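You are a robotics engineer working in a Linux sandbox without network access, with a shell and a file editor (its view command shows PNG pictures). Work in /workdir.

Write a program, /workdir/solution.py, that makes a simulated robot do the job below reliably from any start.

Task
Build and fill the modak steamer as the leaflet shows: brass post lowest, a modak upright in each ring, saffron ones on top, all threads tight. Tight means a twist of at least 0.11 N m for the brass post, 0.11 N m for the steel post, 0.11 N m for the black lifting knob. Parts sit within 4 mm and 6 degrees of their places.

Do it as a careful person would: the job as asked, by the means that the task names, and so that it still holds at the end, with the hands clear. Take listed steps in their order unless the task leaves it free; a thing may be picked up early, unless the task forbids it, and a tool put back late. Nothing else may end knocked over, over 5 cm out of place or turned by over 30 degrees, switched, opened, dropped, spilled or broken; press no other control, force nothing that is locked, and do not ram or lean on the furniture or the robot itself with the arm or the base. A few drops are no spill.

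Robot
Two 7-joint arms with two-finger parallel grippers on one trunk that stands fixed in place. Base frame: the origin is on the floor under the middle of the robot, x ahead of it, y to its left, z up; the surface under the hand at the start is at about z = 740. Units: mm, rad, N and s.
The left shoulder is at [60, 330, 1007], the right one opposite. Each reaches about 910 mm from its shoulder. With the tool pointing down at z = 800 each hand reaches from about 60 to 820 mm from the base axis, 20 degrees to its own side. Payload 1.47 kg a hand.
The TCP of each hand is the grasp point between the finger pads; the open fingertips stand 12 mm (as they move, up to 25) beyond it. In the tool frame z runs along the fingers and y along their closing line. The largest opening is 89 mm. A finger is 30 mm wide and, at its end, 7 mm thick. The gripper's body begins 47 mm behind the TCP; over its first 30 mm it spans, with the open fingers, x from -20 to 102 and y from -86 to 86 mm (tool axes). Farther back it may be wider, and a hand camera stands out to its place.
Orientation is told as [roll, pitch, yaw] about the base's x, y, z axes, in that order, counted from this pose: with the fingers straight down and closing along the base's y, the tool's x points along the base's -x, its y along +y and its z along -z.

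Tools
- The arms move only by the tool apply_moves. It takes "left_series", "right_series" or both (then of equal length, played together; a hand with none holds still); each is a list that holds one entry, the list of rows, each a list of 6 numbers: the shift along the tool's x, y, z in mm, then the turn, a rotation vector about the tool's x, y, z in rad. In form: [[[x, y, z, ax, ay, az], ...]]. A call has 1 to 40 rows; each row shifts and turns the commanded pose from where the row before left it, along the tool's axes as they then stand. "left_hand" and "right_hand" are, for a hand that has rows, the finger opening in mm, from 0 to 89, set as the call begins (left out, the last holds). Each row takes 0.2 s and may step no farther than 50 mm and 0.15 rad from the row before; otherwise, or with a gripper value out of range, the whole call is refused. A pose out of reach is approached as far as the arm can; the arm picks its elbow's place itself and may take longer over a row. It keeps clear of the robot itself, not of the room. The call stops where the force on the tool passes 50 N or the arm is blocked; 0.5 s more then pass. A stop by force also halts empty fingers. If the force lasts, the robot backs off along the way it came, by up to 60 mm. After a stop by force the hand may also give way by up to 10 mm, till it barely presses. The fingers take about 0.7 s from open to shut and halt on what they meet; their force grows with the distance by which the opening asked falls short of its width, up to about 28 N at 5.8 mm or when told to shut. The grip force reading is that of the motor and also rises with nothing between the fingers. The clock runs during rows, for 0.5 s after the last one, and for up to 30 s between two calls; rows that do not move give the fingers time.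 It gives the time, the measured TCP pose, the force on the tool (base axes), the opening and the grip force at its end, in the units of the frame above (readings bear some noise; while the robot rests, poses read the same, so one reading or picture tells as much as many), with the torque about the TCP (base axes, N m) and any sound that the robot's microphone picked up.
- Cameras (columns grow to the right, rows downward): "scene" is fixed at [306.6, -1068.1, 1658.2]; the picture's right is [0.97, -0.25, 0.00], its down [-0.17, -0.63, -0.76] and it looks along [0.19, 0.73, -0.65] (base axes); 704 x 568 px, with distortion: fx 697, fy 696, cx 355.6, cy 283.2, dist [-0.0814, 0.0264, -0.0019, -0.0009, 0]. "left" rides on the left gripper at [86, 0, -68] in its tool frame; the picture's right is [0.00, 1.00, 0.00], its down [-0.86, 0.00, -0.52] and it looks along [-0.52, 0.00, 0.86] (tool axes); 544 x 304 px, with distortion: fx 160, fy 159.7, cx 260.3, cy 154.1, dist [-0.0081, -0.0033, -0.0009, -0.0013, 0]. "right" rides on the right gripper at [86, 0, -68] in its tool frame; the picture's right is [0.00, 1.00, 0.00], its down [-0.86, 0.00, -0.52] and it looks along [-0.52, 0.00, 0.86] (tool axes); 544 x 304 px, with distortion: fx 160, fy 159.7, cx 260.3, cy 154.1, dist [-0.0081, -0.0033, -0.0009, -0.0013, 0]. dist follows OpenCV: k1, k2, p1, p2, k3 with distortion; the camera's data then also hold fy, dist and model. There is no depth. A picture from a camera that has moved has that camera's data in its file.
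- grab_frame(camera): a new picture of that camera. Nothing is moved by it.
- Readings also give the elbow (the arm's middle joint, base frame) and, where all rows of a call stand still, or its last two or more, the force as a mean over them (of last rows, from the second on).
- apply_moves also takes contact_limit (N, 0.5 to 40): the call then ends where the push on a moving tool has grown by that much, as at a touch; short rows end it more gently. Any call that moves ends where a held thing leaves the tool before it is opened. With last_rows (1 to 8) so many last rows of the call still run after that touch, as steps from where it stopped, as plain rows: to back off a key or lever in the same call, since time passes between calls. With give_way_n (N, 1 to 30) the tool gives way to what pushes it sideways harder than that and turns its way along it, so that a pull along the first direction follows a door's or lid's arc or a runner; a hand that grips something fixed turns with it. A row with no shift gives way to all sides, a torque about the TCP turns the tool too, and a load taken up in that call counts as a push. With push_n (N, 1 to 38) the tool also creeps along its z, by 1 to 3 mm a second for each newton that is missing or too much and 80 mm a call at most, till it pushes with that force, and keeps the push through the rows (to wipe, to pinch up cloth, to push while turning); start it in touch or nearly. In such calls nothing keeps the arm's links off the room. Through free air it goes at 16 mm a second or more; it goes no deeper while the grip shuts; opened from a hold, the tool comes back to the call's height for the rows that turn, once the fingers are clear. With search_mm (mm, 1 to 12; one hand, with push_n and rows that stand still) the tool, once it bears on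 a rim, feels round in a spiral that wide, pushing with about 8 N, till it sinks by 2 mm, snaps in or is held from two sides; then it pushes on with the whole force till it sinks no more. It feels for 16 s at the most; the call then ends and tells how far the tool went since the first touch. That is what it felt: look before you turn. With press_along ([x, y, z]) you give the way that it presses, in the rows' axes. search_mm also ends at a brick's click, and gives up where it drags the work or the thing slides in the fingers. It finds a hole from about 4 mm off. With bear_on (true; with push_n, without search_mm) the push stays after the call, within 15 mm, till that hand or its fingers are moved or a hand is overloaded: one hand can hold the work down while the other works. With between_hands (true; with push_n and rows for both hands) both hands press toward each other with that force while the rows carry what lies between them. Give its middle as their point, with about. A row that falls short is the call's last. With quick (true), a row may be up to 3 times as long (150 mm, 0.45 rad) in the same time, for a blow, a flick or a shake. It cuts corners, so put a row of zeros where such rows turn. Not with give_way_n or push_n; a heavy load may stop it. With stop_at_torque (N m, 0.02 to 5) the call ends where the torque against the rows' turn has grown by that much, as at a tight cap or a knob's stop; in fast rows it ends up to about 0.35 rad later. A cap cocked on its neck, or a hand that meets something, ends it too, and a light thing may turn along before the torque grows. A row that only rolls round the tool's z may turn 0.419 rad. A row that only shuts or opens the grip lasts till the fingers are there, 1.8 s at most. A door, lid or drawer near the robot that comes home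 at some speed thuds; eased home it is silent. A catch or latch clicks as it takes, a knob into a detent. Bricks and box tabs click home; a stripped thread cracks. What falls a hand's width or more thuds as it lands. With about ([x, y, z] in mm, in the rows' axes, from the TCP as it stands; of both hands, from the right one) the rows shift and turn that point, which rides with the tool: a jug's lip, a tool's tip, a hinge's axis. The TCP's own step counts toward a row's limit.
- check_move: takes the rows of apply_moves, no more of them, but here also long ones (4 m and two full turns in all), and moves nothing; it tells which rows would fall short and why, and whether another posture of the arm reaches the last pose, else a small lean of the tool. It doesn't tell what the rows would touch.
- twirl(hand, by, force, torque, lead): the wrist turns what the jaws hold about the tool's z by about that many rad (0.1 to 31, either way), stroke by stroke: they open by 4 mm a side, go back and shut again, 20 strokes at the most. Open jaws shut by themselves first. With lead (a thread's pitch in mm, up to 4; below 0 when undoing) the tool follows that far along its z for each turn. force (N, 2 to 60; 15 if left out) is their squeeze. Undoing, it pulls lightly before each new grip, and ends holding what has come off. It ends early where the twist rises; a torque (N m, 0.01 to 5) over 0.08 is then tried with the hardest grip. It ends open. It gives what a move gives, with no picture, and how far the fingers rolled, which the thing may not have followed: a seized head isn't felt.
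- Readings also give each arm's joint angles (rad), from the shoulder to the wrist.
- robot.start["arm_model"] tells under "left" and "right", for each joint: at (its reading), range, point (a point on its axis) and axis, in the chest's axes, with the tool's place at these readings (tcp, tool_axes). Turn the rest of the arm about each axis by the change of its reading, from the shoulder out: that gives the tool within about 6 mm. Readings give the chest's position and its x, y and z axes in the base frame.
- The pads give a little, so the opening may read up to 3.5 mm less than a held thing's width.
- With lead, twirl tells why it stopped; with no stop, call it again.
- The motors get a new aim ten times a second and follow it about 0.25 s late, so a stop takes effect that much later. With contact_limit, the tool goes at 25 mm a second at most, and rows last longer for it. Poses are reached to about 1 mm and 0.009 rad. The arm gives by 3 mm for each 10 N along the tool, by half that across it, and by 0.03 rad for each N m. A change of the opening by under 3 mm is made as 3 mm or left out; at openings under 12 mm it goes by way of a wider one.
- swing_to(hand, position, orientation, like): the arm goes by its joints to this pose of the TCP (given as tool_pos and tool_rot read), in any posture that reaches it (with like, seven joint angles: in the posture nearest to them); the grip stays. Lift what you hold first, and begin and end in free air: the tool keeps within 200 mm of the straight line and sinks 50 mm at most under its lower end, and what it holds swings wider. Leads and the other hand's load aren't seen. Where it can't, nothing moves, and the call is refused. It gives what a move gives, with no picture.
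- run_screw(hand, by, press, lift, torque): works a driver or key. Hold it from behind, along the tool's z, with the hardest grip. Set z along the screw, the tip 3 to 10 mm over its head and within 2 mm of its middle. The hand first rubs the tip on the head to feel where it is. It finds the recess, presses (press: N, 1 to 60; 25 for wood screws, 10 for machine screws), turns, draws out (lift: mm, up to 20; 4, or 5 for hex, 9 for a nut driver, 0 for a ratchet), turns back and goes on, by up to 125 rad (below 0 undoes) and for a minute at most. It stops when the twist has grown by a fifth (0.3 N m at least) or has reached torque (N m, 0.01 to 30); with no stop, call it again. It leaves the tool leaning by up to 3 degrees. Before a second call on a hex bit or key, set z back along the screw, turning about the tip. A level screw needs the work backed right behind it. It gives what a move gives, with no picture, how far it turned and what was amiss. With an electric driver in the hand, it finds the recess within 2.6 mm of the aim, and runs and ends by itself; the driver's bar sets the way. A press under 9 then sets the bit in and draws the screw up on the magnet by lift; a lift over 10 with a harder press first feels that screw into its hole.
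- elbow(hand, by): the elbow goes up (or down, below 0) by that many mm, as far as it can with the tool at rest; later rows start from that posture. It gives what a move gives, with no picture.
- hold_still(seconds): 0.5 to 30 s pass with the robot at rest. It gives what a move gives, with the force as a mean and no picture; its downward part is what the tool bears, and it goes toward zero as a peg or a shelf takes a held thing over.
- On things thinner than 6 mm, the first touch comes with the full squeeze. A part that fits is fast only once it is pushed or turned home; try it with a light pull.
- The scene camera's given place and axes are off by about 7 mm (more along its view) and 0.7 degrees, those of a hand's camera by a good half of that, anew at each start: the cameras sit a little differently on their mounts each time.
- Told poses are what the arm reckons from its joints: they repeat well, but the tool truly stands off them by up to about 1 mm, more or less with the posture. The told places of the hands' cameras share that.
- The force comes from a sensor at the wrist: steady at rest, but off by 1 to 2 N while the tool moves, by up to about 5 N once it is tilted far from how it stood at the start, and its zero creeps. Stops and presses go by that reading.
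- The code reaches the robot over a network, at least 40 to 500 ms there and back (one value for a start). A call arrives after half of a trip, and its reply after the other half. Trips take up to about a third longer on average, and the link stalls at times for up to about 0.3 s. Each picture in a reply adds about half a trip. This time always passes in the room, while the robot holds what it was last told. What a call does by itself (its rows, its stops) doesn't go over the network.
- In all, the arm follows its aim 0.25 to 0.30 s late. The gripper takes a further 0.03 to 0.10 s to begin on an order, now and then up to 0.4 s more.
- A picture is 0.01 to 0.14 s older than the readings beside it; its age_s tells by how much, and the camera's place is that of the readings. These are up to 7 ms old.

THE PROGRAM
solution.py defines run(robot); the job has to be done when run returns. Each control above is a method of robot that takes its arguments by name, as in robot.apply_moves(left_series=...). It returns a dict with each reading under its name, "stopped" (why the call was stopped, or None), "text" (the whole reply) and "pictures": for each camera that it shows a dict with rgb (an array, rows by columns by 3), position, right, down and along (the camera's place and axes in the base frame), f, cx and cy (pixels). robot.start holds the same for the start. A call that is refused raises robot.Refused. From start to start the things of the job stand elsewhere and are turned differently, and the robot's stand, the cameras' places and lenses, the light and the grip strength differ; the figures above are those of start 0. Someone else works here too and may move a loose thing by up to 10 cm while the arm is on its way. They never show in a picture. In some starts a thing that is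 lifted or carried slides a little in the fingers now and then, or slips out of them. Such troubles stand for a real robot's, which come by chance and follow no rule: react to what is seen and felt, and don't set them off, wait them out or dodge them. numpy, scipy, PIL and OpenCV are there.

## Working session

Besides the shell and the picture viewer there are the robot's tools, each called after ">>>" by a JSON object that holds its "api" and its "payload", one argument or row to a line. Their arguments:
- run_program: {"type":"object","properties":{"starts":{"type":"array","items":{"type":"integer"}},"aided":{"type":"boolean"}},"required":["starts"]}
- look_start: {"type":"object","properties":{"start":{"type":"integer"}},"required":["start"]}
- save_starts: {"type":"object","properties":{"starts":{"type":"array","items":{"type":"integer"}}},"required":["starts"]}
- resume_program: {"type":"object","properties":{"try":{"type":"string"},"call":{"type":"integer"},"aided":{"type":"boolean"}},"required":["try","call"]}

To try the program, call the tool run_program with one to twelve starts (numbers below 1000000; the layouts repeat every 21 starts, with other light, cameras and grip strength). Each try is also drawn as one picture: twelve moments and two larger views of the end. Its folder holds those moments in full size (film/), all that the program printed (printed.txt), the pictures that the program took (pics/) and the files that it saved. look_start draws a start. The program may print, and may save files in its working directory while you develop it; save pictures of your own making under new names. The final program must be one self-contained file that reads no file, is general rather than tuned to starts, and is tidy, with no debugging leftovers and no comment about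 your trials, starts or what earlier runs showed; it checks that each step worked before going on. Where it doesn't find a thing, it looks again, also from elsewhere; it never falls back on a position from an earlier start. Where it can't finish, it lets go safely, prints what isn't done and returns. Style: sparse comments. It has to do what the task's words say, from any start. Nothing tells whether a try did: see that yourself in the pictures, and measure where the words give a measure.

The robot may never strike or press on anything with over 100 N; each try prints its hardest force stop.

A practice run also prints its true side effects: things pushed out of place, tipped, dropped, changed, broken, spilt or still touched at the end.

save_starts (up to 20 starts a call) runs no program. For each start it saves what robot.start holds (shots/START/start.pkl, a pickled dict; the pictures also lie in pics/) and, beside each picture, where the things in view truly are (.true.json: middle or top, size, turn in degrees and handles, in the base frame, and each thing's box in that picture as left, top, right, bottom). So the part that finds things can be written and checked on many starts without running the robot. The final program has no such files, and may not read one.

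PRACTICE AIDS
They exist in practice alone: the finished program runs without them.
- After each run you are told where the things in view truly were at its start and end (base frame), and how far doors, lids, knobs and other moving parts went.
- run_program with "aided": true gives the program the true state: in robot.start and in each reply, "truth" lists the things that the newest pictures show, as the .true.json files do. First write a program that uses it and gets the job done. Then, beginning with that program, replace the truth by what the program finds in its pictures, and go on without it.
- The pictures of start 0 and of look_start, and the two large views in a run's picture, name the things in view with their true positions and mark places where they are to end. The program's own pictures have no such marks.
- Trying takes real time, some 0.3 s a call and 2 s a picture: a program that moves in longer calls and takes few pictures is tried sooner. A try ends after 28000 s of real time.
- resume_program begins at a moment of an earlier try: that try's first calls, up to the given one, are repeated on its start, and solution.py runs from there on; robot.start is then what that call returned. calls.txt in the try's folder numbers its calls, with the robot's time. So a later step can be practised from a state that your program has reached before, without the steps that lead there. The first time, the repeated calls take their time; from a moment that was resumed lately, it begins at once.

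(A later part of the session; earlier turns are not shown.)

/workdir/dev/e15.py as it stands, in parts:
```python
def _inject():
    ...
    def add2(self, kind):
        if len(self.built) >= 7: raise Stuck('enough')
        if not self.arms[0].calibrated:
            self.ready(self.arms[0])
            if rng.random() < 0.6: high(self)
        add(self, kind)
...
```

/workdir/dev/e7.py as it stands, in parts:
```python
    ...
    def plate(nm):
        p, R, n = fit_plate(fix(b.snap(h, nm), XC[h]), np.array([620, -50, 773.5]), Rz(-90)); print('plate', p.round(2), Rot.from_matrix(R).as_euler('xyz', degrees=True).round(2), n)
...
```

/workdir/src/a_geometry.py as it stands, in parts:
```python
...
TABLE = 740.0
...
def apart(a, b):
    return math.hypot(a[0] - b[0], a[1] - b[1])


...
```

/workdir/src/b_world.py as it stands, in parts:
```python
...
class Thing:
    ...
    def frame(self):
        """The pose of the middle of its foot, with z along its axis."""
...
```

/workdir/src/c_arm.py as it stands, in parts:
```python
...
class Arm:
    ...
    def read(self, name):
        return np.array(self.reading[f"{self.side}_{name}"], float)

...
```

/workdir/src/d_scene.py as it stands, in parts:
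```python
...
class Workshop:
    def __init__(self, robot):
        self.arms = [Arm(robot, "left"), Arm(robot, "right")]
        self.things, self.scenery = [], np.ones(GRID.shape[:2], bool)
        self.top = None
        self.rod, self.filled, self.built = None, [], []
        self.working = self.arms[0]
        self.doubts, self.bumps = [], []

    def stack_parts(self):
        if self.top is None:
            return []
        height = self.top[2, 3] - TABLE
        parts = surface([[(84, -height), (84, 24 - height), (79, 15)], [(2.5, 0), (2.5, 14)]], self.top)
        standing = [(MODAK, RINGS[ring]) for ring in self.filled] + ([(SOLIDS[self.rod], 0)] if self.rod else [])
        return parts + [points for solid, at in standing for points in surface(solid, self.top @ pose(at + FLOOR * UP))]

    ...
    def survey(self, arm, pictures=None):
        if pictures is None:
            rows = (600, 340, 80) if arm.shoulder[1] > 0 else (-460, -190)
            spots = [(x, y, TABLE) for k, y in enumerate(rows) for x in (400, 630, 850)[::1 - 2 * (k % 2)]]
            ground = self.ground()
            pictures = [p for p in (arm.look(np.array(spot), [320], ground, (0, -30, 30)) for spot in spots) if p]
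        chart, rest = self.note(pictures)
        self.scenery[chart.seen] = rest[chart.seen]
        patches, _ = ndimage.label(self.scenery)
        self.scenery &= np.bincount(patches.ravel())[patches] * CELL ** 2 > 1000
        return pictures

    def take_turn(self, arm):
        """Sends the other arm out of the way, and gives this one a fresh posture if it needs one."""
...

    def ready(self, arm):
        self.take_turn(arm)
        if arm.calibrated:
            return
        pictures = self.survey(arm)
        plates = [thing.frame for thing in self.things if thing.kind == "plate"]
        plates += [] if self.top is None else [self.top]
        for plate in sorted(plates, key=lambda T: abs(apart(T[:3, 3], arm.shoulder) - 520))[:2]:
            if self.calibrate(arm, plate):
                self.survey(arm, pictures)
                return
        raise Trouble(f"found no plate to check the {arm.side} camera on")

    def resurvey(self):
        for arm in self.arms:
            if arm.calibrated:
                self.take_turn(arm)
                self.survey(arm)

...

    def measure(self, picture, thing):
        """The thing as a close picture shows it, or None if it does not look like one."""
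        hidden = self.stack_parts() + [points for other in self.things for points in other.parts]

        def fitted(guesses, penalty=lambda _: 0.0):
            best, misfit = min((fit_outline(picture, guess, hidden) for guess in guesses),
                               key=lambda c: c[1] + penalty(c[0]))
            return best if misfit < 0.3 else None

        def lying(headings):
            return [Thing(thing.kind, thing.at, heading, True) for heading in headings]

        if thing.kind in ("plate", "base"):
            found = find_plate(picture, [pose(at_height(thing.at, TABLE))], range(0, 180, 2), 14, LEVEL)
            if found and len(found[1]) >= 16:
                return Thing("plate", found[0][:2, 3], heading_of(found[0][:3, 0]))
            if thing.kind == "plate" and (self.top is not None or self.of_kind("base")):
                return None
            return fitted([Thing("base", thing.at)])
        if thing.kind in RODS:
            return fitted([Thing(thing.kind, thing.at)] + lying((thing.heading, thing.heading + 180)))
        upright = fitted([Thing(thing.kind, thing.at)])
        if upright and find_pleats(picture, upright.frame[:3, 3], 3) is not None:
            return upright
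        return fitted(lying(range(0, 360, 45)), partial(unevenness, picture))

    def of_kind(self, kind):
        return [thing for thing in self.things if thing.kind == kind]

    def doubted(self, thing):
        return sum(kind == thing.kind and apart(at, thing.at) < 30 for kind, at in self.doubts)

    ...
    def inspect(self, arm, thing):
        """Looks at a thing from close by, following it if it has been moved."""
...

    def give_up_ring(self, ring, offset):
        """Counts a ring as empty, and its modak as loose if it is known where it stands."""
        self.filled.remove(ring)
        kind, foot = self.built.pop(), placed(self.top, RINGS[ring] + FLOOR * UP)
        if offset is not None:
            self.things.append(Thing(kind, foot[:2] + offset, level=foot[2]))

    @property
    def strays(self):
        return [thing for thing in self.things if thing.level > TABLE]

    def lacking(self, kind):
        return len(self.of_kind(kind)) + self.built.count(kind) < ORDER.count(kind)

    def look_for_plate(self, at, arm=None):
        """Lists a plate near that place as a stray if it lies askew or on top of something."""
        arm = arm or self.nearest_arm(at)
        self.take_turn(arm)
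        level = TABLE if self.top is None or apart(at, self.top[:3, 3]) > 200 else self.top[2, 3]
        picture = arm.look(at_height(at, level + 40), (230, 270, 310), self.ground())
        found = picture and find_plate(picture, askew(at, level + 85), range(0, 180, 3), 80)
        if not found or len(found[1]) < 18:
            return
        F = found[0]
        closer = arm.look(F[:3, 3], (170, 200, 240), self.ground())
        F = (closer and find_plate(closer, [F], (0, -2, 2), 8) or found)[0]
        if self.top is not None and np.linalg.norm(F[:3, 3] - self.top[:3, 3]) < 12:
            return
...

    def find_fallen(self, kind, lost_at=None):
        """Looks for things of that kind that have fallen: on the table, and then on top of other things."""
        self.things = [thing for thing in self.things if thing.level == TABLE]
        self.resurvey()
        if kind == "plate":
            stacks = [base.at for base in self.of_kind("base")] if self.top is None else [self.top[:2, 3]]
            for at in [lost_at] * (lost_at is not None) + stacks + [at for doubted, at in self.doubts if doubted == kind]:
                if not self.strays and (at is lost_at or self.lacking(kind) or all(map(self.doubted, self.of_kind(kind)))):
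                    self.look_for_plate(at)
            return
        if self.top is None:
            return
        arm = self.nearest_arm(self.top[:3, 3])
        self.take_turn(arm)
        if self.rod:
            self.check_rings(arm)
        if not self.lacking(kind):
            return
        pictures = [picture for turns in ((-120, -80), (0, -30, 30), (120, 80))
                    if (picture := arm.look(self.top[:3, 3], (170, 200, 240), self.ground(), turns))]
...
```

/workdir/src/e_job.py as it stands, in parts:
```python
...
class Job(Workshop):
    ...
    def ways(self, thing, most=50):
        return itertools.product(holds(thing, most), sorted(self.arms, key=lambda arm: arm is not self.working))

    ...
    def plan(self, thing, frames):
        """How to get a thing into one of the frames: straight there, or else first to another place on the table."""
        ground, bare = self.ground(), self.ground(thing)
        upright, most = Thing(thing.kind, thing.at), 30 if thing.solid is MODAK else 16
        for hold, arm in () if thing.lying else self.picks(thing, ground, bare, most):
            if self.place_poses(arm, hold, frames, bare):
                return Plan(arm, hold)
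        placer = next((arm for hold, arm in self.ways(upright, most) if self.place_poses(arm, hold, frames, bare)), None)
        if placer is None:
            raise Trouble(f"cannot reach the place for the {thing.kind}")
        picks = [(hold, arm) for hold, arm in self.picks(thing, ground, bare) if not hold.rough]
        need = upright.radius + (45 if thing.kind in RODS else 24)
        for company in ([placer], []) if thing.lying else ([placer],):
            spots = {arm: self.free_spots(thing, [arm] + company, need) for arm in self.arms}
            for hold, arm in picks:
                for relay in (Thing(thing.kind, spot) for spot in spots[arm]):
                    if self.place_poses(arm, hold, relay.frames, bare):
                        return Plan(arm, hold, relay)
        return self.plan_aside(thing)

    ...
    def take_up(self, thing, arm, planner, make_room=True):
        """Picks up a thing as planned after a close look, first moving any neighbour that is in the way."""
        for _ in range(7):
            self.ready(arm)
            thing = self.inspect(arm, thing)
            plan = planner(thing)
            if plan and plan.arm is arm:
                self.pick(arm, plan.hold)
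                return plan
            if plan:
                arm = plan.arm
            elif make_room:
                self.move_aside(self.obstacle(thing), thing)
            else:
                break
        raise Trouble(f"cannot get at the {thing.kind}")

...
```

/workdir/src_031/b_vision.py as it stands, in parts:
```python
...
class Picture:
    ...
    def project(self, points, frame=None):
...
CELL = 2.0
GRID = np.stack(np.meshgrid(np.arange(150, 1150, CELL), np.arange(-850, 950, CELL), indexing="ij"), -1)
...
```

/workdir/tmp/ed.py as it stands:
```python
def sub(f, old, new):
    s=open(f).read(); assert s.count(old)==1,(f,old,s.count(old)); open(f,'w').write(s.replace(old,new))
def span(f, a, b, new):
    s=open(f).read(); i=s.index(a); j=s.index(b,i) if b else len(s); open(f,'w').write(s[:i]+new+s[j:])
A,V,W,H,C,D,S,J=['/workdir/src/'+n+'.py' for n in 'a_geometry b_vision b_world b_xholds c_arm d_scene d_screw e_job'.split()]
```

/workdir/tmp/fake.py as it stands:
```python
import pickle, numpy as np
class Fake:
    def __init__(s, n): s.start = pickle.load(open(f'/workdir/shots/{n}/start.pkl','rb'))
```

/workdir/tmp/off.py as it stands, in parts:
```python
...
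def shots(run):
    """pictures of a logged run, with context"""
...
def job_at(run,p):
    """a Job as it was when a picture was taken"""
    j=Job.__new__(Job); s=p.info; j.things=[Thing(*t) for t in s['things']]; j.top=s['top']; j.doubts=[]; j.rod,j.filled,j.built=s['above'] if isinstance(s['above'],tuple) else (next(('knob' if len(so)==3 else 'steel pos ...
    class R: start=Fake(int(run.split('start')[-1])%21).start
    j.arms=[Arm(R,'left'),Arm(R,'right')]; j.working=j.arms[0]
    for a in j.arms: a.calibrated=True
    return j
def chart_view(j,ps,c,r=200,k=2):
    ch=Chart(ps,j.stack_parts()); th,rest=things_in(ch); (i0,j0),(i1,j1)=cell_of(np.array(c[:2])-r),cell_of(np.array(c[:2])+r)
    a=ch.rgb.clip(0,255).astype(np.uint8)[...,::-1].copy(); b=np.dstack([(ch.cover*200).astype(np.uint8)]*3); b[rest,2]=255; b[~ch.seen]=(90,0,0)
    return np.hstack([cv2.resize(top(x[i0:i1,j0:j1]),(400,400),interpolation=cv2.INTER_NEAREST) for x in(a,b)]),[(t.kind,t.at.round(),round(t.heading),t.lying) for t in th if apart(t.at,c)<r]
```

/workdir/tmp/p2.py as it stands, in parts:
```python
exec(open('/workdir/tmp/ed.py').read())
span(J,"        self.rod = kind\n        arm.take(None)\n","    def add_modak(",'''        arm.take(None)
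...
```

>>> {"api": "run_program", "payload": {
  "starts": [15,18,19,20]
}}

```text
start 15: the program ran to its end; ended at 639 s after 298 calls; force stops 0; side effects: none; picture: runs/032_start15/film.png
truly, at the start (base frame, mm): steamer base middle [620.0, 150.0, 763.0], turned -90.0 degrees; steamer plate middle [504.0, 367.0, 747.0], turned -76.0 degrees; white modak middle [657.0, -179.0, 761.0], turned -6.0 degrees; white modak middle [404.0, 136.0, 761.0], turned -138.0 degrees; white modak middle [469.0, 45.0, 761.0], turned 56.0 degrees; white modak middle [472.0, -280.0, 761.0], turned 153.0 degrees; steamer plate middle [539.0, 639.0, 747.0], turned -57.0 degrees; white modak middle [454.0, -36.0, 761.0], turned 75.0 degrees; white modak middle [774.0, -208.0, 761.0], turned 153.0 degrees; white modak middle [630.0, 27.0, 761.0], turned 79.0 degrees; white modak middle [697.0, -42.0, 761.0], turned -37.0 degrees; steamer plate middle [795.0, 396.0, 747.0], turned -88.0 degrees; saffron modak middle [548.0, -51.0, 761.0], turned 104.0 degrees; saffron modak middle [496.0, -129.0, 761.0], turned -58.0 degrees; saffron modak middle [557.0, 26.0, 761.0], turned 81.0 degrees; saffron modak middle [563.0, -250.0, 761.0], turned 84.0 degrees
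truly, at the end (base frame, mm): steamer base middle [620.0, 150.0, 763.0], turned -90.0 degrees; steamer plate middle [444.0, 19.0, 781.0], turned -178.0 degrees; white modak middle [657.0, -179.0, 761.0], turned -6.0 degrees; white modak middle [404.0, 136.0, 761.0], turned -138.0 degrees; white modak middle [472.0, -280.0, 761.0], turned 153.0 degrees; steamer plate middle [630.0, 605.0, 747.0], turned -57.0 degrees; white modak middle [456.0, -36.0, 761.0], turned 75.0 degrees; white modak middle [774.0, -208.0, 761.0], turned 153.0 degrees; white modak middle [630.0, 27.0, 761.0], turned 79.0 degrees; white modak middle [697.0, -42.0, 761.0], turned -37.0 degrees; steamer plate middle [795.0, 396.0, 747.0], turned -88.0 degrees; saffron modak middle [548.0, -51.0, 761.0], turned 104.0 degrees; saffron modak middle [496.0, -129.0, 761.0], turned -58.0 degrees; saffron modak middle [557.0, 26.0, 761.0], turned 81.0 degrees; saffron modak middle [563.0, -250.0, 761.0], turned 84.0 degrees; brass post middle [752.0, 143.0, 751.0], turned -81.0 degrees
plate: DROP modak z810
plate: found no plate to check the right camera on
plate: found no plate to check the right camera on
plate: found no plate to check the right camera on
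plate: found no plate to check the right camera on
plate: found no plate to check the right camera on
plate: found no plate to check the right camera on
plate: found no plate to check the right camera on
plate: found no plate to check the right camera on
plate: found no plate to check the right camera on
not done: plate, brass post, wmodak, wmodak, wmodak, wmodak, plate, st
calls 298 pics 127 t 638.9

start 18: the program ran to its end; ended at 1512 s after 794 calls; force stops 0; side effects: steamer post on the floor; picture: runs/032_start18/film.png
truly, at the start (base frame, mm): steamer base middle [614.0, 25.0, 763.0], turned -83.0 degrees; steamer plate middle [541.0, 252.0, 747.0], turned -114.0 degrees; white modak middle [678.0, -294.0, 761.0], turned -108.0 degrees; white modak middle [537.0, -290.0, 761.0], turned 8.0 degrees; white modak middle [607.0, -321.0, 761.0], turned -162.0 degrees; white modak middle [805.0, -184.0, 761.0], turned 1.0 degrees; steamer plate middle [635.0, 551.0, 747.0], turned 60.0 degrees; white modak middle [384.0, -85.0, 761.0], turned 21.0 degrees; white modak middle [872.0, -348.0, 761.0], turned -179.0 degrees; white modak middle [764.0, -301.0, 761.0], turned 91.0 degrees; white modak middle [773.0, -54.0, 761.0], turned -80.0 degrees; steamer plate middle [798.0, 303.0, 747.0], turned -71.0 degrees; saffron modak middle [478.0, -37.0, 761.0], turned 11.0 degrees; saffron modak middle [472.0, -191.0, 761.0], turned -64.0 degrees; saffron modak middle [611.0, -163.0, 761.0], turned -12.0 degrees; saffron modak middle [693.0, -205.0, 761.0], turned 104.0 degrees
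truly, at the end (base frame, mm): steamer base middle [614.0, 24.0, 763.0], turned -83.0 degrees; steamer plate middle [614.0, 24.0, 779.0], turned 90.0 degrees; white modak middle [678.0, -294.0, 761.0], turned -108.0 degrees; white modak middle [537.0, -290.0, 761.0], turned 8.0 degrees; white modak middle [607.0, -321.0, 761.0], turned -162.0 degrees; white modak middle [805.0, -184.0, 761.0], turned 1.0 degrees; steamer plate middle [635.0, 551.0, 747.0], turned 60.0 degrees; white modak middle [375.0, -126.0, 761.0], turned 85.0 degrees; white modak middle [872.0, -348.0, 761.0], turned -179.0 degrees; white modak middle [764.0, -301.0, 761.0], turned 91.0 degrees; white modak middle [773.0, -54.0, 761.0], turned -80.0 degrees; steamer plate middle [798.0, 303.0, 747.0], turned -71.0 degrees; saffron modak middle [478.0, -37.0, 761.0], turned 11.0 degrees; saffron modak middle [472.0, -191.0, 761.0], turned -64.0 degrees; saffron modak middle [611.0, -163.0, 761.0], turned -12.0 degrees; saffron modak middle [693.0, -205.0, 761.0], turned 104.0 degrees
high: missed the wmodak
high: SLIP
high: SLIP
plate: DROP modak z810
plate: DROP stack z800
plate: the plate did not come to sit over the stud
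brass post: found no brass post
brass post: found no brass post
brass post: found no brass post
brass post: found no brass post
brass post: found no brass post
brass post: found no brass post
brass post: found no brass post
brass post: found no brass post
brass post: found no brass post
brass post: found no brass post
not done: brass post, wmodak, wmodak, wmodak, wmodak, plate, steel pos
calls 794 pics 302 t 1511.9

start 19: the program ran to its end; ended at 1943 s after 998 calls; force stops 0; side effects: none; picture: runs/032_start19/film.png
truly, at the start (base frame, mm): steamer base middle [602.0, 44.0, 763.0], turned -88.0 degrees; steamer plate middle [451.0, 255.0, 747.0], turned 14.0 degrees; white modak middle [825.0, -215.0, 761.0], turned 110.0 degrees; white modak middle [767.0, -300.0, 761.0], turned 142.0 degrees; white modak middle [542.0, -123.0, 761.0], turned 85.0 degrees; white modak middle [682.0, -394.0, 761.0], turned 12.0 degrees; steamer plate middle [656.0, 531.0, 747.0], turned 151.0 degrees; white modak middle [747.0, -59.0, 761.0], turned 24.0 degrees; white modak middle [583.0, -220.0, 761.0], turned -105.0 degrees; white modak middle [682.0, -211.0, 761.0], turned 169.0 degrees; white modak middle [597.0, -350.0, 761.0], turned 179.0 degrees; steamer plate middle [774.0, 264.0, 747.0], turned -83.0 degrees; saffron modak middle [468.0, -117.0, 761.0], turned -86.0 degrees; saffron modak middle [504.0, -383.0, 761.0], turned -172.0 degrees; saffron modak middle [475.0, -245.0, 761.0], turned -2.0 degrees; saffron modak middle [750.0, -158.0, 761.0], turned 168.0 degrees
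truly, at the end (base frame, mm): steamer base middle [602.0, 42.0, 763.0], turned -89.0 degrees; steamer plate middle [601.0, 42.0, 779.0], turned -1.0 degrees; white modak middle [825.0, -215.0, 761.0], turned 110.0 degrees; white modak middle [767.0, -300.0, 761.0], turned 142.0 degrees; white modak middle [648.0, 39.0, 796.0], turned 137.0 degrees; white modak middle [552.0, 41.0, 796.0], turned 17.0 degrees; steamer plate middle [742.0, 125.0, 747.0], turned -61.0 degrees; white modak middle [747.0, -59.0, 761.0], turned 24.0 degrees; white modak middle [601.0, 88.0, 796.0], turned -35.0 degrees; white modak middle [682.0, -211.0, 761.0], turned 169.0 degrees; white modak middle [601.0, -10.0, 796.0], turned -90.0 degrees; steamer plate middle [629.0, 212.0, 756.0], turned -180.0 degrees; saffron modak middle [518.0, -91.0, 755.0], turned -100.0 degrees; saffron modak middle [504.0, -383.0, 761.0], turned -172.0 degrees; saffron modak middle [475.0, -245.0, 761.0], turned -2.0 degrees; saffron modak middle [750.0, -158.0, 761.0], turned 168.0 degrees
high: SLIP
high 24 True 27.2 5.9
high: SLIP
high: found no clear way
plate: DROP modak z810
plate: the plate did not come to sit over the stud
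plate: DROP stack z800
plate: the plate did not come to sit over the stud
brass post: SLIP
plate: DROP stack z862
plate: DROP stack z862
plate: found no plate
plate: found no plate
plate: found no plate
plate: found no plate
plate: found no plate
plate: found no plate
plate: found no plate
plate: found no plate
not done: plate, steel post, wmodak, wmodak, wmodak, wmodak, plate, kn
calls 998 pics 340 t 1942.4

start 20: the program ran to its end; ended at 1499 s after 892 calls; force stops 0; side effects: none; picture: runs/032_start20/film.png
truly, at the start (base frame, mm): steamer base middle [620.0, -50.0, 763.0], turned -90.0 degrees; steamer plate middle [486.0, 165.0, 747.0], turned -118.0 degrees; white modak middle [488.0, -86.0, 761.0], turned 151.0 degrees; white modak middle [458.0, -238.0, 761.0], turned -32.0 degrees; white modak middle [727.0, -506.0, 761.0], turned 6.0 degrees; white modak middle [699.0, -226.0, 761.0], turned -60.0 degrees; steamer plate middle [634.0, 403.0, 747.0], turned 174.0 degrees; white modak middle [553.0, -176.0, 761.0], turned -13.0 degrees; white modak middle [679.0, -362.0, 761.0], turned 102.0 degrees; white modak middle [393.0, -467.0, 761.0], turned -71.0 degrees; white modak middle [758.0, 5.0, 761.0], turned 89.0 degrees; steamer plate middle [814.0, 183.0, 747.0], turned -19.0 degrees; saffron modak middle [545.0, -535.0, 761.0], turned -74.0 degrees; saffron modak middle [572.0, -312.0, 761.0], turned 155.0 degrees; saffron modak middle [511.0, -412.0, 761.0], turned 39.0 degrees; saffron modak middle [497.0, -309.0, 761.0], turned -118.0 degrees
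truly, at the end (base frame, mm): steamer base middle [621.0, -47.0, 763.0], turned -92.0 degrees; steamer plate middle [622.0, -47.0, 779.0], turned 88.0 degrees; white modak middle [571.0, -42.0, 796.0], turned 103.0 degrees; white modak middle [623.0, 4.0, 796.0], turned 77.0 degrees; white modak middle [727.0, -506.0, 761.0], turned 6.0 degrees; white modak middle [705.0, -246.0, 761.0], turned -97.0 degrees; steamer plate middle [724.0, -151.0, 772.0], turned 152.0 degrees; white modak middle [617.0, -93.0, 796.0], turned 61.0 degrees; white modak middle [679.0, -362.0, 761.0], turned 102.0 degrees; white modak middle [671.0, -45.0, 796.0], turned -52.0 degrees; white modak middle [646.0, 136.0, 761.0], turned 87.0 degrees; steamer plate middle [621.0, -47.0, 840.0], turned -178.0 degrees; saffron modak middle [545.0, -535.0, 761.0], turned -74.0 degrees; saffron modak middle [572.0, -312.0, 761.0], turned 155.0 degrees; saffron modak middle [511.0, -412.0, 761.0], turned 39.0 degrees; saffron modak middle [499.0, -311.0, 761.0], turned -118.0 degrees
high: SLIP
high 24 True 28.0 2.5
high: SLIP
high: SLIP
plate: DROP modak z810
plate: the plate did not come to sit over the stud
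plate: DROP stack z800
plate: the plate did not come to sit over the stud
brass post: found no brass post
wmodak: a modak does not stand in the middle of its ring
wmodak: a modak does not stand in the middle of its ring
plate: DROP stack z862
moving the wmodak clear of the stack: cannot get at the wmodak
moving the steel post clear of the stack: lost sight of the steel post
moving the wmodak clear of the stack: lost sight of the wmodak
moving the steel post clear of the stack: lost sight of the steel post
moving the wmodak clear of the stack: cannot get at the wmodak
plate: DROP stack z862
gave up: Stuck('enough')
not done: steel post, wmodak, wmodak, wmodak, wmodak, plate, knob, smo
calls 892 pics 275 t 1498.6
```

```bash
cd /workdir && for s in 15 18 19 20; do echo == $s; grep -n "look_for_plate\|strays \|DROP\|> pick" runs/032_start$s/log.txt | sed 's/  */ /g; s/np.float64//g; s/array//' | cut -c1-120 | uniq -f1 | head -42; done
```

```text
== 15
90: > pick left hold(plate@504.6,367.3 h105 w3)
105: !! DROP modak z810
132: > look_for_plate [446.83 21.42]
139: strays [('plate@446.9,18.2 h1', (774.4), ([ -7., -25., 0.]))]
== 18
54: > pick left hold(white modak@384.5,-84.9 h0 w34)
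87: > pick left hold(white modak@385.1,-85.0 h0 w29)
136: > pick left hold(white modak@385.5,-84.4 h0 w24)
201: > pick left hold(plate@542.0,253.0 h66 w3)
216: !! DROP modak z810
243: > look_for_plate [356.24 -40.06]
250: strays []
266: > pick left hold(plate@368.5,-27.9 h178 w3)
281: !! DROP stack z800
308: > look_for_plate [635.41 33.92]
315: strays [('plate@637.8,35.0 h-0', (779.6), ([-5., 15., 0.]))]
325: > pick left hold(plate@637.8,35.0 h-0 w3)
383: > pick left hold(plate@570.7,259.6 h143 w3)
418: > look_for_plate [614.13 24.59]
426: strays [('plate@614.7,24.2 h90', (771.9), ([-0., 0., 0.]))]
== 19
57: > pick left hold(saffron modak@468.0,-117.2 h0 w34)
97: > pick left hold(saffron modak@467.6,-117.5 h0 w29)
162: > pick left hold(saffron modak@492.7,-93.7 h-19 lying w24)
183: > pick left hold(plate@450.4,254.6 h14 w3)
198: !! DROP modak z810
225: > look_for_plate [506.36 -70.48]
232: strays [('plate@471.8,-66.9 h168', (764.0), ([-15., -10., 0.]))]
242: > pick left hold(plate@471.8,-66.9 h168 w3)
300: > pick left hold(plate@366.2,24.4 h14 w3)
315: !! DROP stack z800
342: > look_for_plate [587.32 2.61]
349: strays [('plate@589.5,4.5 h1', (775.4), ([15., -2., 0.]))]
359: > pick left hold(plate@589.5,4.5 h1 w3)
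417: > pick left hold(plate@369.1,18.2 h15 w3)
452: > look_for_plate [600.98 43.36]
460: strays [('plate@601.2,42.3 h-0', (771.9), ([-0., 1., 0.]))]
521: > pick left hold(brass post@751.9,119.7 h326 lying w22)
593: > pick left hold(brass post@728.3,164.9 h327 lying w72)
621: > pick left hold(brass post@585.2,239.2 h126 lying w22)
650: > pick left hold(brass post@586.0,239.2 h0 w22)
751: > pick left hold(white modak@543.2,-124.7 h0 w38)
799: > pick right hold(white modak@582.7,-220.6 h0 w38)
846: > pick right hold(white modak@596.1,-350.7 h0 w38)
895: > pick right hold(white modak@681.5,-394.4 h0 w38)
947: > pick left hold(plate@655.8,530.9 h151 w3)
962: !! DROP stack z862
1006: > look_for_plate [600.62 54.92]
1013: strays []
1014: > look_for_plate [601.39 40.7 ]
1018: strays []
1029: > pick left hold(plate@778.7,270.9 h98 w3)
1044: !! DROP stack z862
1087: > look_for_plate [606.68 62.63]
1094: strays []
1095: > look_for_plate [601.39 40.7 ]
1099: strays []
1140: > look_for_plate [601.39 40.7 ]
1147: strays []
1200: > look_for_plate [601.39 40.7 ]
1207: strays []
1260: > look_for_plate [601.39 40.7 ]
1267: strays []
== 20
77: > pick left hold(white modak@487.4,-85.3 h0 w34)
126: > pick left hold(white modak@487.2,-84.5 h0 w29)
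185: > pick left hold(white modak@442.3,-103.0 h253 lying w24)
244: > pick left hold(plate@485.4,167.0 h62 w3)
259: !! DROP modak z810
286: > look_for_plate [ 454.16 -155.56]
293: strays [('plate@454.8,-148.1 h1', (763.0), ([17., 3., -0.]))]
303: > pick left hold(plate@454.8,-148.1 h1 w3)
361: > pick left hold(plate@396.0,55.6 h112 w3)
376: !! DROP stack z800
402: > look_for_plate [622.4 -39.76]
409: strays [('plate@623.6,-36.9 h79', (783.0), ([-15., 3., 0.]))]
419: > pick left hold(plate@623.6,-36.9 h79 w3)
477: > pick left hold(plate@482.9,154.5 h38 w3)
512: > look_for_plate [618.87 -47.61]
520: strays [('plate@620.5,-47.3 h90', (771.9), ([-0., 0., 0.]))]
703: > pick right hold(brass post@835.3,-221.0 h232 lying w22)
732: > pick right hold(brass post@647.9,-597.6 h0 w22)
848: > pick right hold(white modak@392.5,-465.4 h0 w38)
893: > pick right hold(white modak@467.3,-285.0 h0 w38)
943: > pick right hold(white modak@621.5,9.4 h0 w38)
990: > pick right hold(white modak@554.1,-174.4 h0 w38)
1042: > pick right hold(white modak@616.6,-92.1 h0 w38)
1099: > pick right hold(white modak@439.0,-104.4 h271 lying w38)
1130: > pick right hold(white modak@439.0,-102.0 h0 w38)
1182: > pick left hold(white modak@757.4,6.1 h0 w38)
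1215: > pick left hold(plate@563.6,379.3 h174 w3)
1230: !! DROP stack z862
1273: > look_for_plate [622.34 -75.55]
1277: strays []
1278: > look_for_plate [620.96 -44.58]
1282: strays []
1462: > pick left hold(plate@812.8,184.6 h161 w3)
1477: !! DROP stack z862
1520: > look_for_plate [612.68 -52.65]
1527: strays [('plate@620.1,-44.7 h2', (833.0), ([-1., 0., 0.]))]
```

View /workdir/runs/032_start18/film.png

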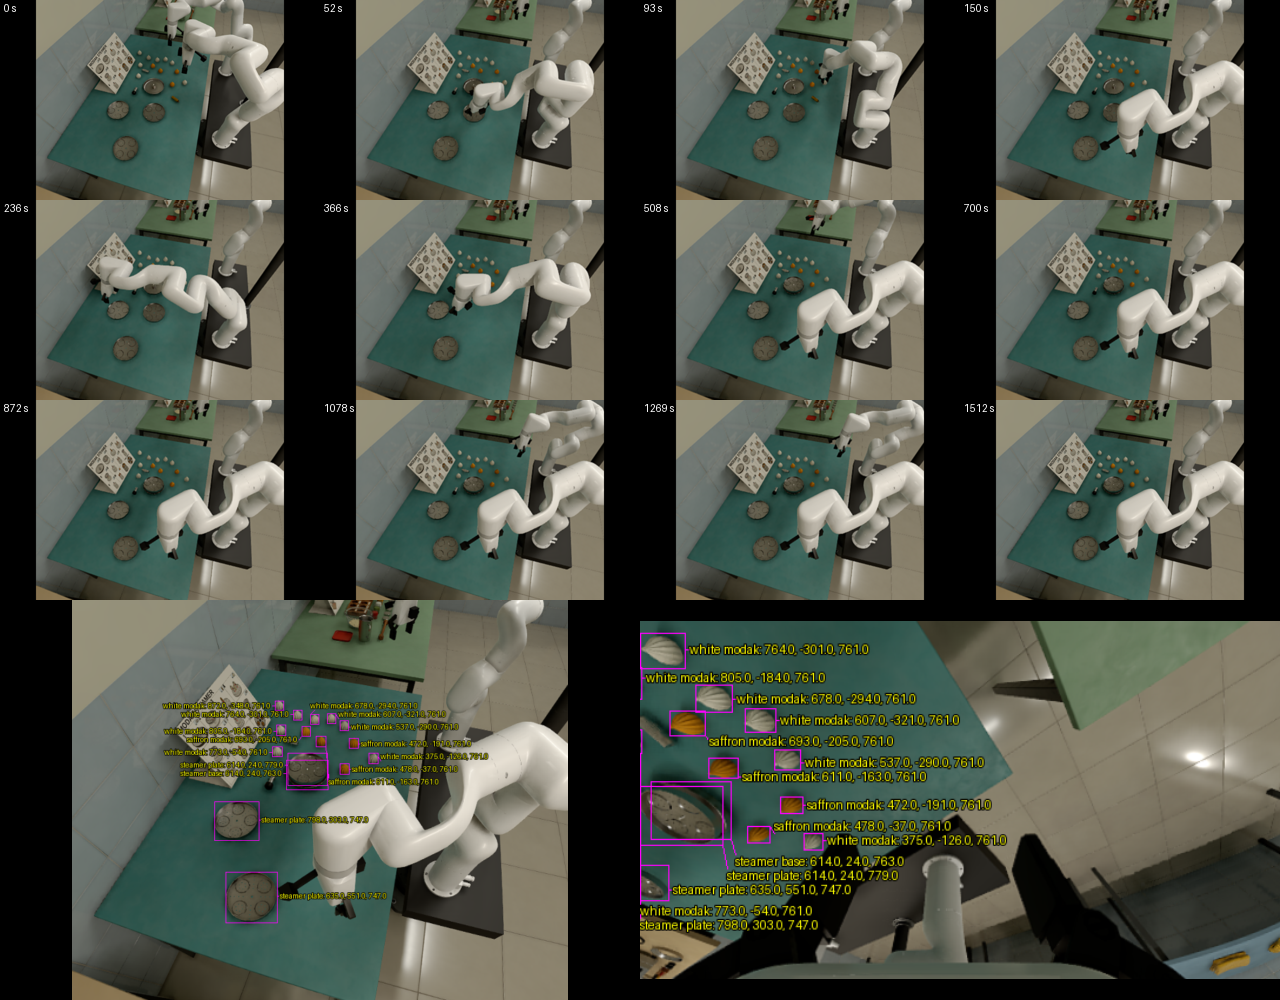

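```bash
cd /workdir && for s in 19 20; do echo == $s; awk '/> add_modak/{on=1} /> add_plate/{on=0} on' runs/032_start$s/log.txt | grep "holes\|< ring_offset\|> pick\|1.5} " | sed 's/  */ /g; s/apply.*1.5} //; s/ F .*//; s/hold(white modak//' | tr '\n' ' ' | sed 's/> pick/\n/g; s/< ring_offset/ro/g; s/T\[//g; s/\]\[ 0. 0.//g' | cut -c1-330; echo; done
```

```text
== 19
 
 left @543.2,-124.7 h0 w38)  holes (37, '601.4 41.26 772.  -0.8]')  #489 [651.8, 41.0, 802.4]  holes (34, '601.33 41.59 772.  -0.8]')  ro [ 0.75 -0.75]  
 right @582.7,-220.6 h0 w38)  holes (30, '600.85 40.24 772.  -0.4]')  #510 [601.5, 90.2, 805.1]  holes (28, '600.97 40.56 772.  -0.4]')  ro [ 0.75 -0.5 ]  ro [-0.75 -1.5 ]  
 right @596.1,-350.7 h0 w38)  holes (24, '600.66 40.23 772.  -0.5]')  #529 [600.4, -9.8, 803.6]  holes (22, '600.5 40.68 772.  -0.4]')  ro [ 0.5 -0.25]  ro [-0.75 -1.25]  ro [-0.75 -2.25]  
 right @681.5,-394.4 h0 w38)  holes (18, '600.61 40.18 772.  -0.5]')  #548 [551.7, 40.4, 803.6]  holes (16, '601.39 40.7 772.  -0.3]')  ro [ 0.25 -0.5 ]  ro [-1. -1.25]  ro [ 0. -2.25]  ro [ 0.5 -2. ] 

== 20
 
 right @392.5,-465.4 h0 w38)  holes (37, '620.92 -44.9 772.  87.7]')  #584 [670.7, -46.7, 803.4]  holes (34, '620.88 -44.44 772.  87.8]')  ro [0.75 1.25]  
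 right @467.3,-285.0 h0 w38)  holes (31, '620.65 -44.73 772.  87.7]')  #603 [622.7, 5.3, 803.6]  holes (28, '620.84 -44.28 772.  87.8]')  ro [0.75 1.5 ]  ro [-1.25 3.75]  
 right @621.5,9.4 h0 w38)  holes (33, '621.51 -43.98 772.  87.9]')  #623 [622.4, 1.1, 801.7]  holes (28, '621.03 -44.26 772.  87.8]')  ro [1. 1.75]  ro [-0.75 0.5 ]  
 right @554.1,-174.4 h0 w38)  holes (24, '620.65 -44.64 772.  87.9]')  #642 [618.2, -94.4, 803.5]  holes (22, '620.74 -44.39 772.  87.8]')  ro [0.75 1.5 ]  ro [-1. 0.25]  ro [-2.25 2.25]  
 right @616.6,-92.1 h0 w38)  holes (24, '621.1 -44.83 772.  87.7]')  #662 [619.7, -94.7, 802.1]  holes (22, '620.56 -44.52 772.  87.8]')  ro [0.75 1.25]  ro [-1. 0.25]  ro [-0.5 -0.5]  
 right @439.0,-104.4 h271 lying w38)  #684 [441.4, -101.4, 768.7]  
 right @439.0,-102.0 h0 w38)  holes (21, '621.31 -44.16 772.  87.9]')  #701 [571.4, -42.2, 803.8]  holes (17, '620.96 -44.58 772.  87.9]')  ro [0.75 1.5 ]  ro [-1.25 0.5 ]  ro [ 0.75 -1. ]  ro [-1. 2.5] 
```

```bash
cd /workdir && cat > tmp/p3.py <<'E'
exec(open('/workdir/tmp/ed.py').read())
sub(D,"        self.things, self.scenery = [], np.ones(GRID.shape[:2], bool)\n","        self.things, self.scenery, self.table = [], np.ones(GRID.shape[:2], bool), np.zeros(GRID.shape[:2], bool)\n")
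sub(D,"* CELL ** 2 > 1000\n        return pictures\n","* CELL ** 2 > 1000\n        self.table |= ~self.scenery\n        return pictures\n")
span(D,"        if kind == \"plate\":\n            stacks =","        if self.top is None:\n            return\n        arm = self.nearest_arm(self.top",'''        if kind == "plate":
            if lost_at is not None:
                self.look_for_plate(lost_at)
            for at in self.hiding_places():
                if self.lacking(kind) or any(self.doubted(plate) and apart(plate.at, at) < 30 for plate in self.of_kind(kind)):
                    self.look_for_plate(at)
            return
''')
sub(D,"    def find_fallen(self",'''    def hiding_places(self):
        """Where a missing plate may be: in heaps that have come up on the table, on the stack, or listed wrongly."""
        depth = cv2.distanceTransform((self.scenery & self.table).astype(np.uint8), cv2.DIST_L2, 5) * CELL
        places = []
        while len(places) < 4 and depth.max() > 16:
            places.append(GRID[np.unravel_index(depth.argmax(), depth.shape)])
            depth[np.linalg.norm(GRID - places[-1], axis=2) < 100] = 0
        return (places + ([] if self.top is None else [self.top[:2, 3]])
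                + [dish.at for dish in self.of_kind("base") + list(filter(self.doubted, self.of_kind("plate")))])

    def find_fallen(self''')
sub(D,"        return [thing for thing in self.things if thing.level > TABLE]\n","        return sorted((thing for thing in self.things if thing.level > TABLE), key=lambda thing: -thing.level)\n")
sub(D,'''    def ready(self, arm):
        self.take_turn(arm)
        if arm.calibrated:
            return
''','''    def ready(self, arm):
        """Looks over an arm's side of the table and checks its camera, unless that has been done."""
        if arm.calibrated:
            return
        self.take_turn(arm)
''')
sub(J,'''        if not self.arms[0].calibrated:
            self.ready(self.arms[0])
''','''        self.ready(self.arms[0])
''')
sub(J,"            self.ready(arm)\n            thing = self.inspect","            self.take_turn(arm)\n            thing = self.inspect")
sub(J,'''                self.ready(arm)
                try:
                    self.inspect(arm, dish)
                except Trouble:
                    pass
''','''                self.take_turn(arm)
                with suppress(Trouble):
                    self.inspect(arm, dish)
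''')
sub(J,"sorted(self.arms, key=lambda arm: arm is not self.working))","sorted(self.able, key=lambda arm: arm is not self.working))")
sub(J,"need) for arm in self.arms}","need) for arm in self.able}")
span(D,"    def resurvey(self):","    def measure(",'''    @property
    def able(self):
        return [arm for arm in self.arms if arm.calibrated]

    def resurvey(self):
        for arm in self.able:
            self.take_turn(arm)
            self.survey(arm)

    def nearest_arm(self, p):
        return min(self.able, key=lambda arm: apart(arm.shoulder, p))

''')
E
python3 tmp/p3.py && ./build.sh dev/log.py && sed -n '/def look_for_plate/,/def free_spots/p' src/d_scene.py; awk '/> add_rod/{on=1} on' runs/032_start20/log.txt | grep -v "^ *#" | head -30 | cut -c1-100
```

```text
    def look_for_plate(self, at, arm=None):
        """Lists a plate near that place as a stray if it lies askew or on top of something."""
        arm = arm or self.nearest_arm(at)
        self.take_turn(arm)
        level = TABLE if self.top is None or apart(at, self.top[:3, 3]) > 200 else self.top[2, 3]
        picture = arm.look(at_height(at, level + 40), (230, 270, 310), self.ground())
        found = picture and find_plate(picture, askew(at, level + 85), range(0, 180, 3), 80)
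        if not found or len(found[1]) < 18:
            return
        F = found[0]
        closer = arm.look(F[:3, 3], (170, 200, 240), self.ground())
        F = (closer and find_plate(closer, [F], (0, -2, 2), 8) or found)[0]
        if self.top is not None and np.linalg.norm(F[:3, 3] - self.top[:3, 3]) < 12:
            return
        if F[2, 3] < TABLE + 3 and any(apart(plate.at, F[:3, 3]) < 12 for plate in self.of_kind("plate")):
            return
        mistaken = self.of_kind("plate") + self.of_kind("base") * (self.top is not None or len(self.of_kind("base")) > 1)
        self.things = [thing for thing in self.things if thing not in mistaken or apart(thing.at, F[:3, 3]) > 30]
        self.scenery &= np.linalg.norm(GRID - F[:2, 3], axis=2) > 115
        lean = swing_between(UP, F[:3, 2])
        self.things.append(Thing("plate", F[:2, 3], heading_of((turn(-lean) @ F[:3, :3])[:, 0]),
                                 level=max(F[2, 3], TABLE + 0.1), lean=tuple(lean)))

    def hiding_places(self):
        """Where a missing plate may be: in heaps that have come up on the table, on the stack, or listed wrongly."""
        depth = cv2.distanceTransform((self.scenery & self.table).astype(np.uint8), cv2.DIST_L2, 5) * CELL
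        places = []
        while len(places) < 4 and depth.max() > 16:
            places.append(GRID[np.unravel_index(depth.argmax(), depth.shape)])
            depth[np.linalg.norm(GRID - places[-1], axis=2) < 100] = 0
        return (places + ([] if self.top is None else [self.top[:2, 3]])
                + [dish.at for dish in self.of_kind("base") + list(filter(self.doubted, self.of_kind("plate")))])

    def find_fallen(self, kind, lost_at=None):
        """Looks for things of that kind that have fallen: on the table, and then on top of other things."""
        self.things = [thing for thing in self.things if thing.level == TABLE]
        self.resurvey()
        if kind == "plate":
            if lost_at is not None:
                self.look_for_plate(lost_at)
            for at in self.hiding_places():
                if self.lacking(kind) or any(self.doubted(plate) and apart(plate.at, at) < 30 for plate in self.of_kind(kind)):
                    self.look_for_plate(at)
            return
        if self.top is None:
            return
        arm = self.nearest_arm(self.top[:3, 3])
        self.take_turn(arm)
        if self.rod:
            self.check_rings(arm)
        if not self.lacking(kind):
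            return
        pictures = [picture for turns in ((-120, -80), (0, -30, 30), (120, 80))
                    if (picture := arm.look(self.top[:3, 3], (170, 200, 240), self.ground(), turns))]
        while pictures and self.lacking(kind):
            others = self.stack_parts()[1:] + [points for thing in self.strays for points in thing.parts]
            stray, score = find_stray(pictures, kind, self.top, others)
            if score < 0.3:
                return
            for picture in pictures if stray.solid is MODAK else ():
                offset = find_pleats(picture, at_height(stray.at, stray.level), 12)
                if offset is not None:
                    stray = Thing(kind, stray.at + offset, level=stray.level)
                    break
            self.things.append(stray)

    def free_spots(self, thing, arms, need, clear_of=None):
 > add_rod brass post
  > clear_plate
  > park .
  > survey right
  < survey .
  > calibrate right T[620.54 -47.29 772.  ][ 0.  0. 90.]
   holes (40, 'T[620.92 -48.92 770.73][ 0.5 -0.4 90. ]')
   holes (40, 'T[621.75 -47.98 771.07][ 0.4 -0.  90. ]')
   holes (40, 'T[622.17 -46.67 770.76][ 0.2 -0.  90. ]')
   holes (40, 'T[621.5  -45.43 771.16][ 0.1  0.2 90. ]')
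   holes (40, 'T[620.51 -44.72 770.65][-0.2  0.3 90. ]')
   holes (40, 'T[619.35 -45.39 771.18][-0.2  0.1 90. ]')
   holes (40, 'T[618.14 -46.18 770.64][-0.2 -0.4 90. ]')
  < calibrate True
  > survey right .
  < survey .
  > look_ahead 1
  > fetch brass post .
   > find_fallen brass post
    > park .
    > survey left
    < survey .
    > park .
    > survey right
    < survey .
    stray brass post@628.5,-123.3 h0 lying 0.29
   > park .
   !! found no brass post
  !! found no brass post
 > recover
```

```bash
cd /workdir && cat > tmp/v21.py <<'E'
exec(open('/workdir/tmp/off.py').read())
run='/workdir/runs/032_start20'; ps=shots(run)
groups=[];last=None
for k,p in enumerate(ps):
    key=(tuple(p.info['ctx']),p.info['side'])
    if key!=last: groups.append([])
    groups[-1].append((k,p)); last=key
ims=[]
for g in groups:
    k,p=g[0]
    if p.info['ctx'][-1]=='survey' and p.info['side']=='right' and len(ims)<3:
        j=job_at(run,p); im,th=chart_view(j,[q for _,q in g],(835,-221),130); ims.append(im); print(k+1,len(g),p.info['ctx'],th)
cv2.imwrite('/workdir/tmp/o.png',np.hstack(ims)[:, :1600])
E
python3 tmp/v21.py; sed -n '640,703p' runs/032_start20/log.txt | grep -v "^ *#" | cut -c1-90 | tail -22
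```

```text
    < survey .
    > park .
    > survey right
    < survey .
    stray brass post@629.5,-124.3 h0 lying 0.29
   > park .
   > inspect right brass post@838.4,-218.3 h52 lying
    fit brass post@845.6,-211.9 h0 0.336
    fit brass post@846.9,-213.7 h43 lying 0.345
    fit brass post@846.3,-215.4 h215 lying 0.402
    fit brass post@845.3,-211.6 h0 0.355
    fit brass post@846.9,-214.1 h42 lying 0.367
    fit brass post@846.2,-215.5 h215 lying 0.424
    fit brass post@845.1,-207.5 h0 0.368
    fit brass post@842.9,-211.6 h51 lying 0.173
    fit brass post@835.3,-221.0 h232 lying 0.118
   < inspect brass post@835.3,-221.0 h232 lying
   > plan brass post@835.3,-221.0 h232 lying .
   < plan plan(right tilt 42 w22 -> brass post@648.0,-600.0 h0)
   > pick right hold(brass post@835.3,-221.0 h232 lying w22)Traceback (most recent call last):
  File "/workdir/tmp/v21.py", line 11, in <module>
    if p.info['ctx'][-1]=='survey' and p.info['side']=='right' and len(ims)<3:
       ~~~~~~~~~~~~~^^^^
IndexError: list index out of range
```

View /workdir/tmp/o.png

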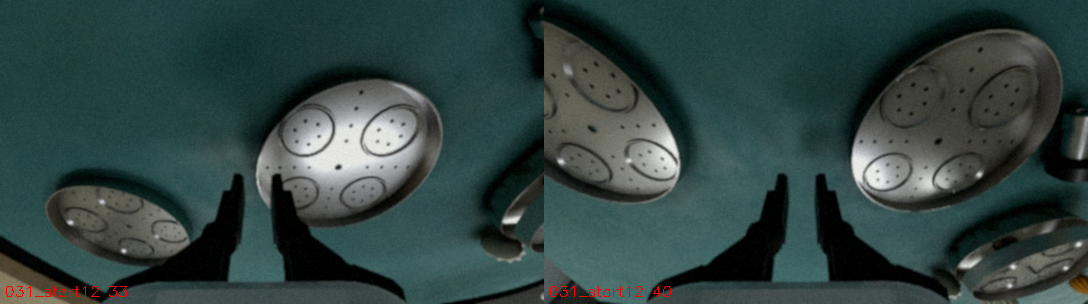

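```bash
cd /workdir && sed -i "s/p.info\['ctx'\]\[-1\]=='survey'/p.info['ctx'][-1:]==['survey']/" tmp/v21.py && cat >> tmp/v21.py <<'E'
ins=[p for p in ps if p.info['ctx'][-1:]==['inspect'] and apart(p.frame[:3,3],(835,-221))<200][:4]
row=[]
for p in ins:
    u,v=p.project(np.array([835,-221,751.])).astype(int); im=cv2.copyMakeBorder(p.rgb[...,::-1].copy(),100,100,100,100,0)[v+30:v+170,u+30:u+170]; row.append(cv2.resize(im,(400,400),interpolation=cv2.INTER_CUBIC))
a=np.hstack(ims)[:,:1600]; b=np.hstack(row); o=np.zeros((800,1600,3),np.uint8); o[:400,:a.shape[1]]=a; o[400:,:b.shape[1]]=b
cv2.imwrite('/workdir/tmp/o.png',cv2.resize(o,None,fx=.8,fy=.8))
E
python3 tmp/v21.py
```

```text
118 6 ['add_rod', 'survey'] [('knob', array([ 774., -325.]), -178, True), ('steel post', array([ 774., -130.]), 164, True)]
140 6 ['add_rod', 'fetch', 'find_fallen', 'survey'] [('knob', array([ 773., -326.]), -178, True), ('steel post', array([ 774., -130.]), 165, True)]
160 6 ['add_rod', 'fetch', 'find_fallen', 'survey'] [('knob', array([ 773., -325.]), -178, True), ('steel post', array([ 774., -130.]), 165, True)]
```

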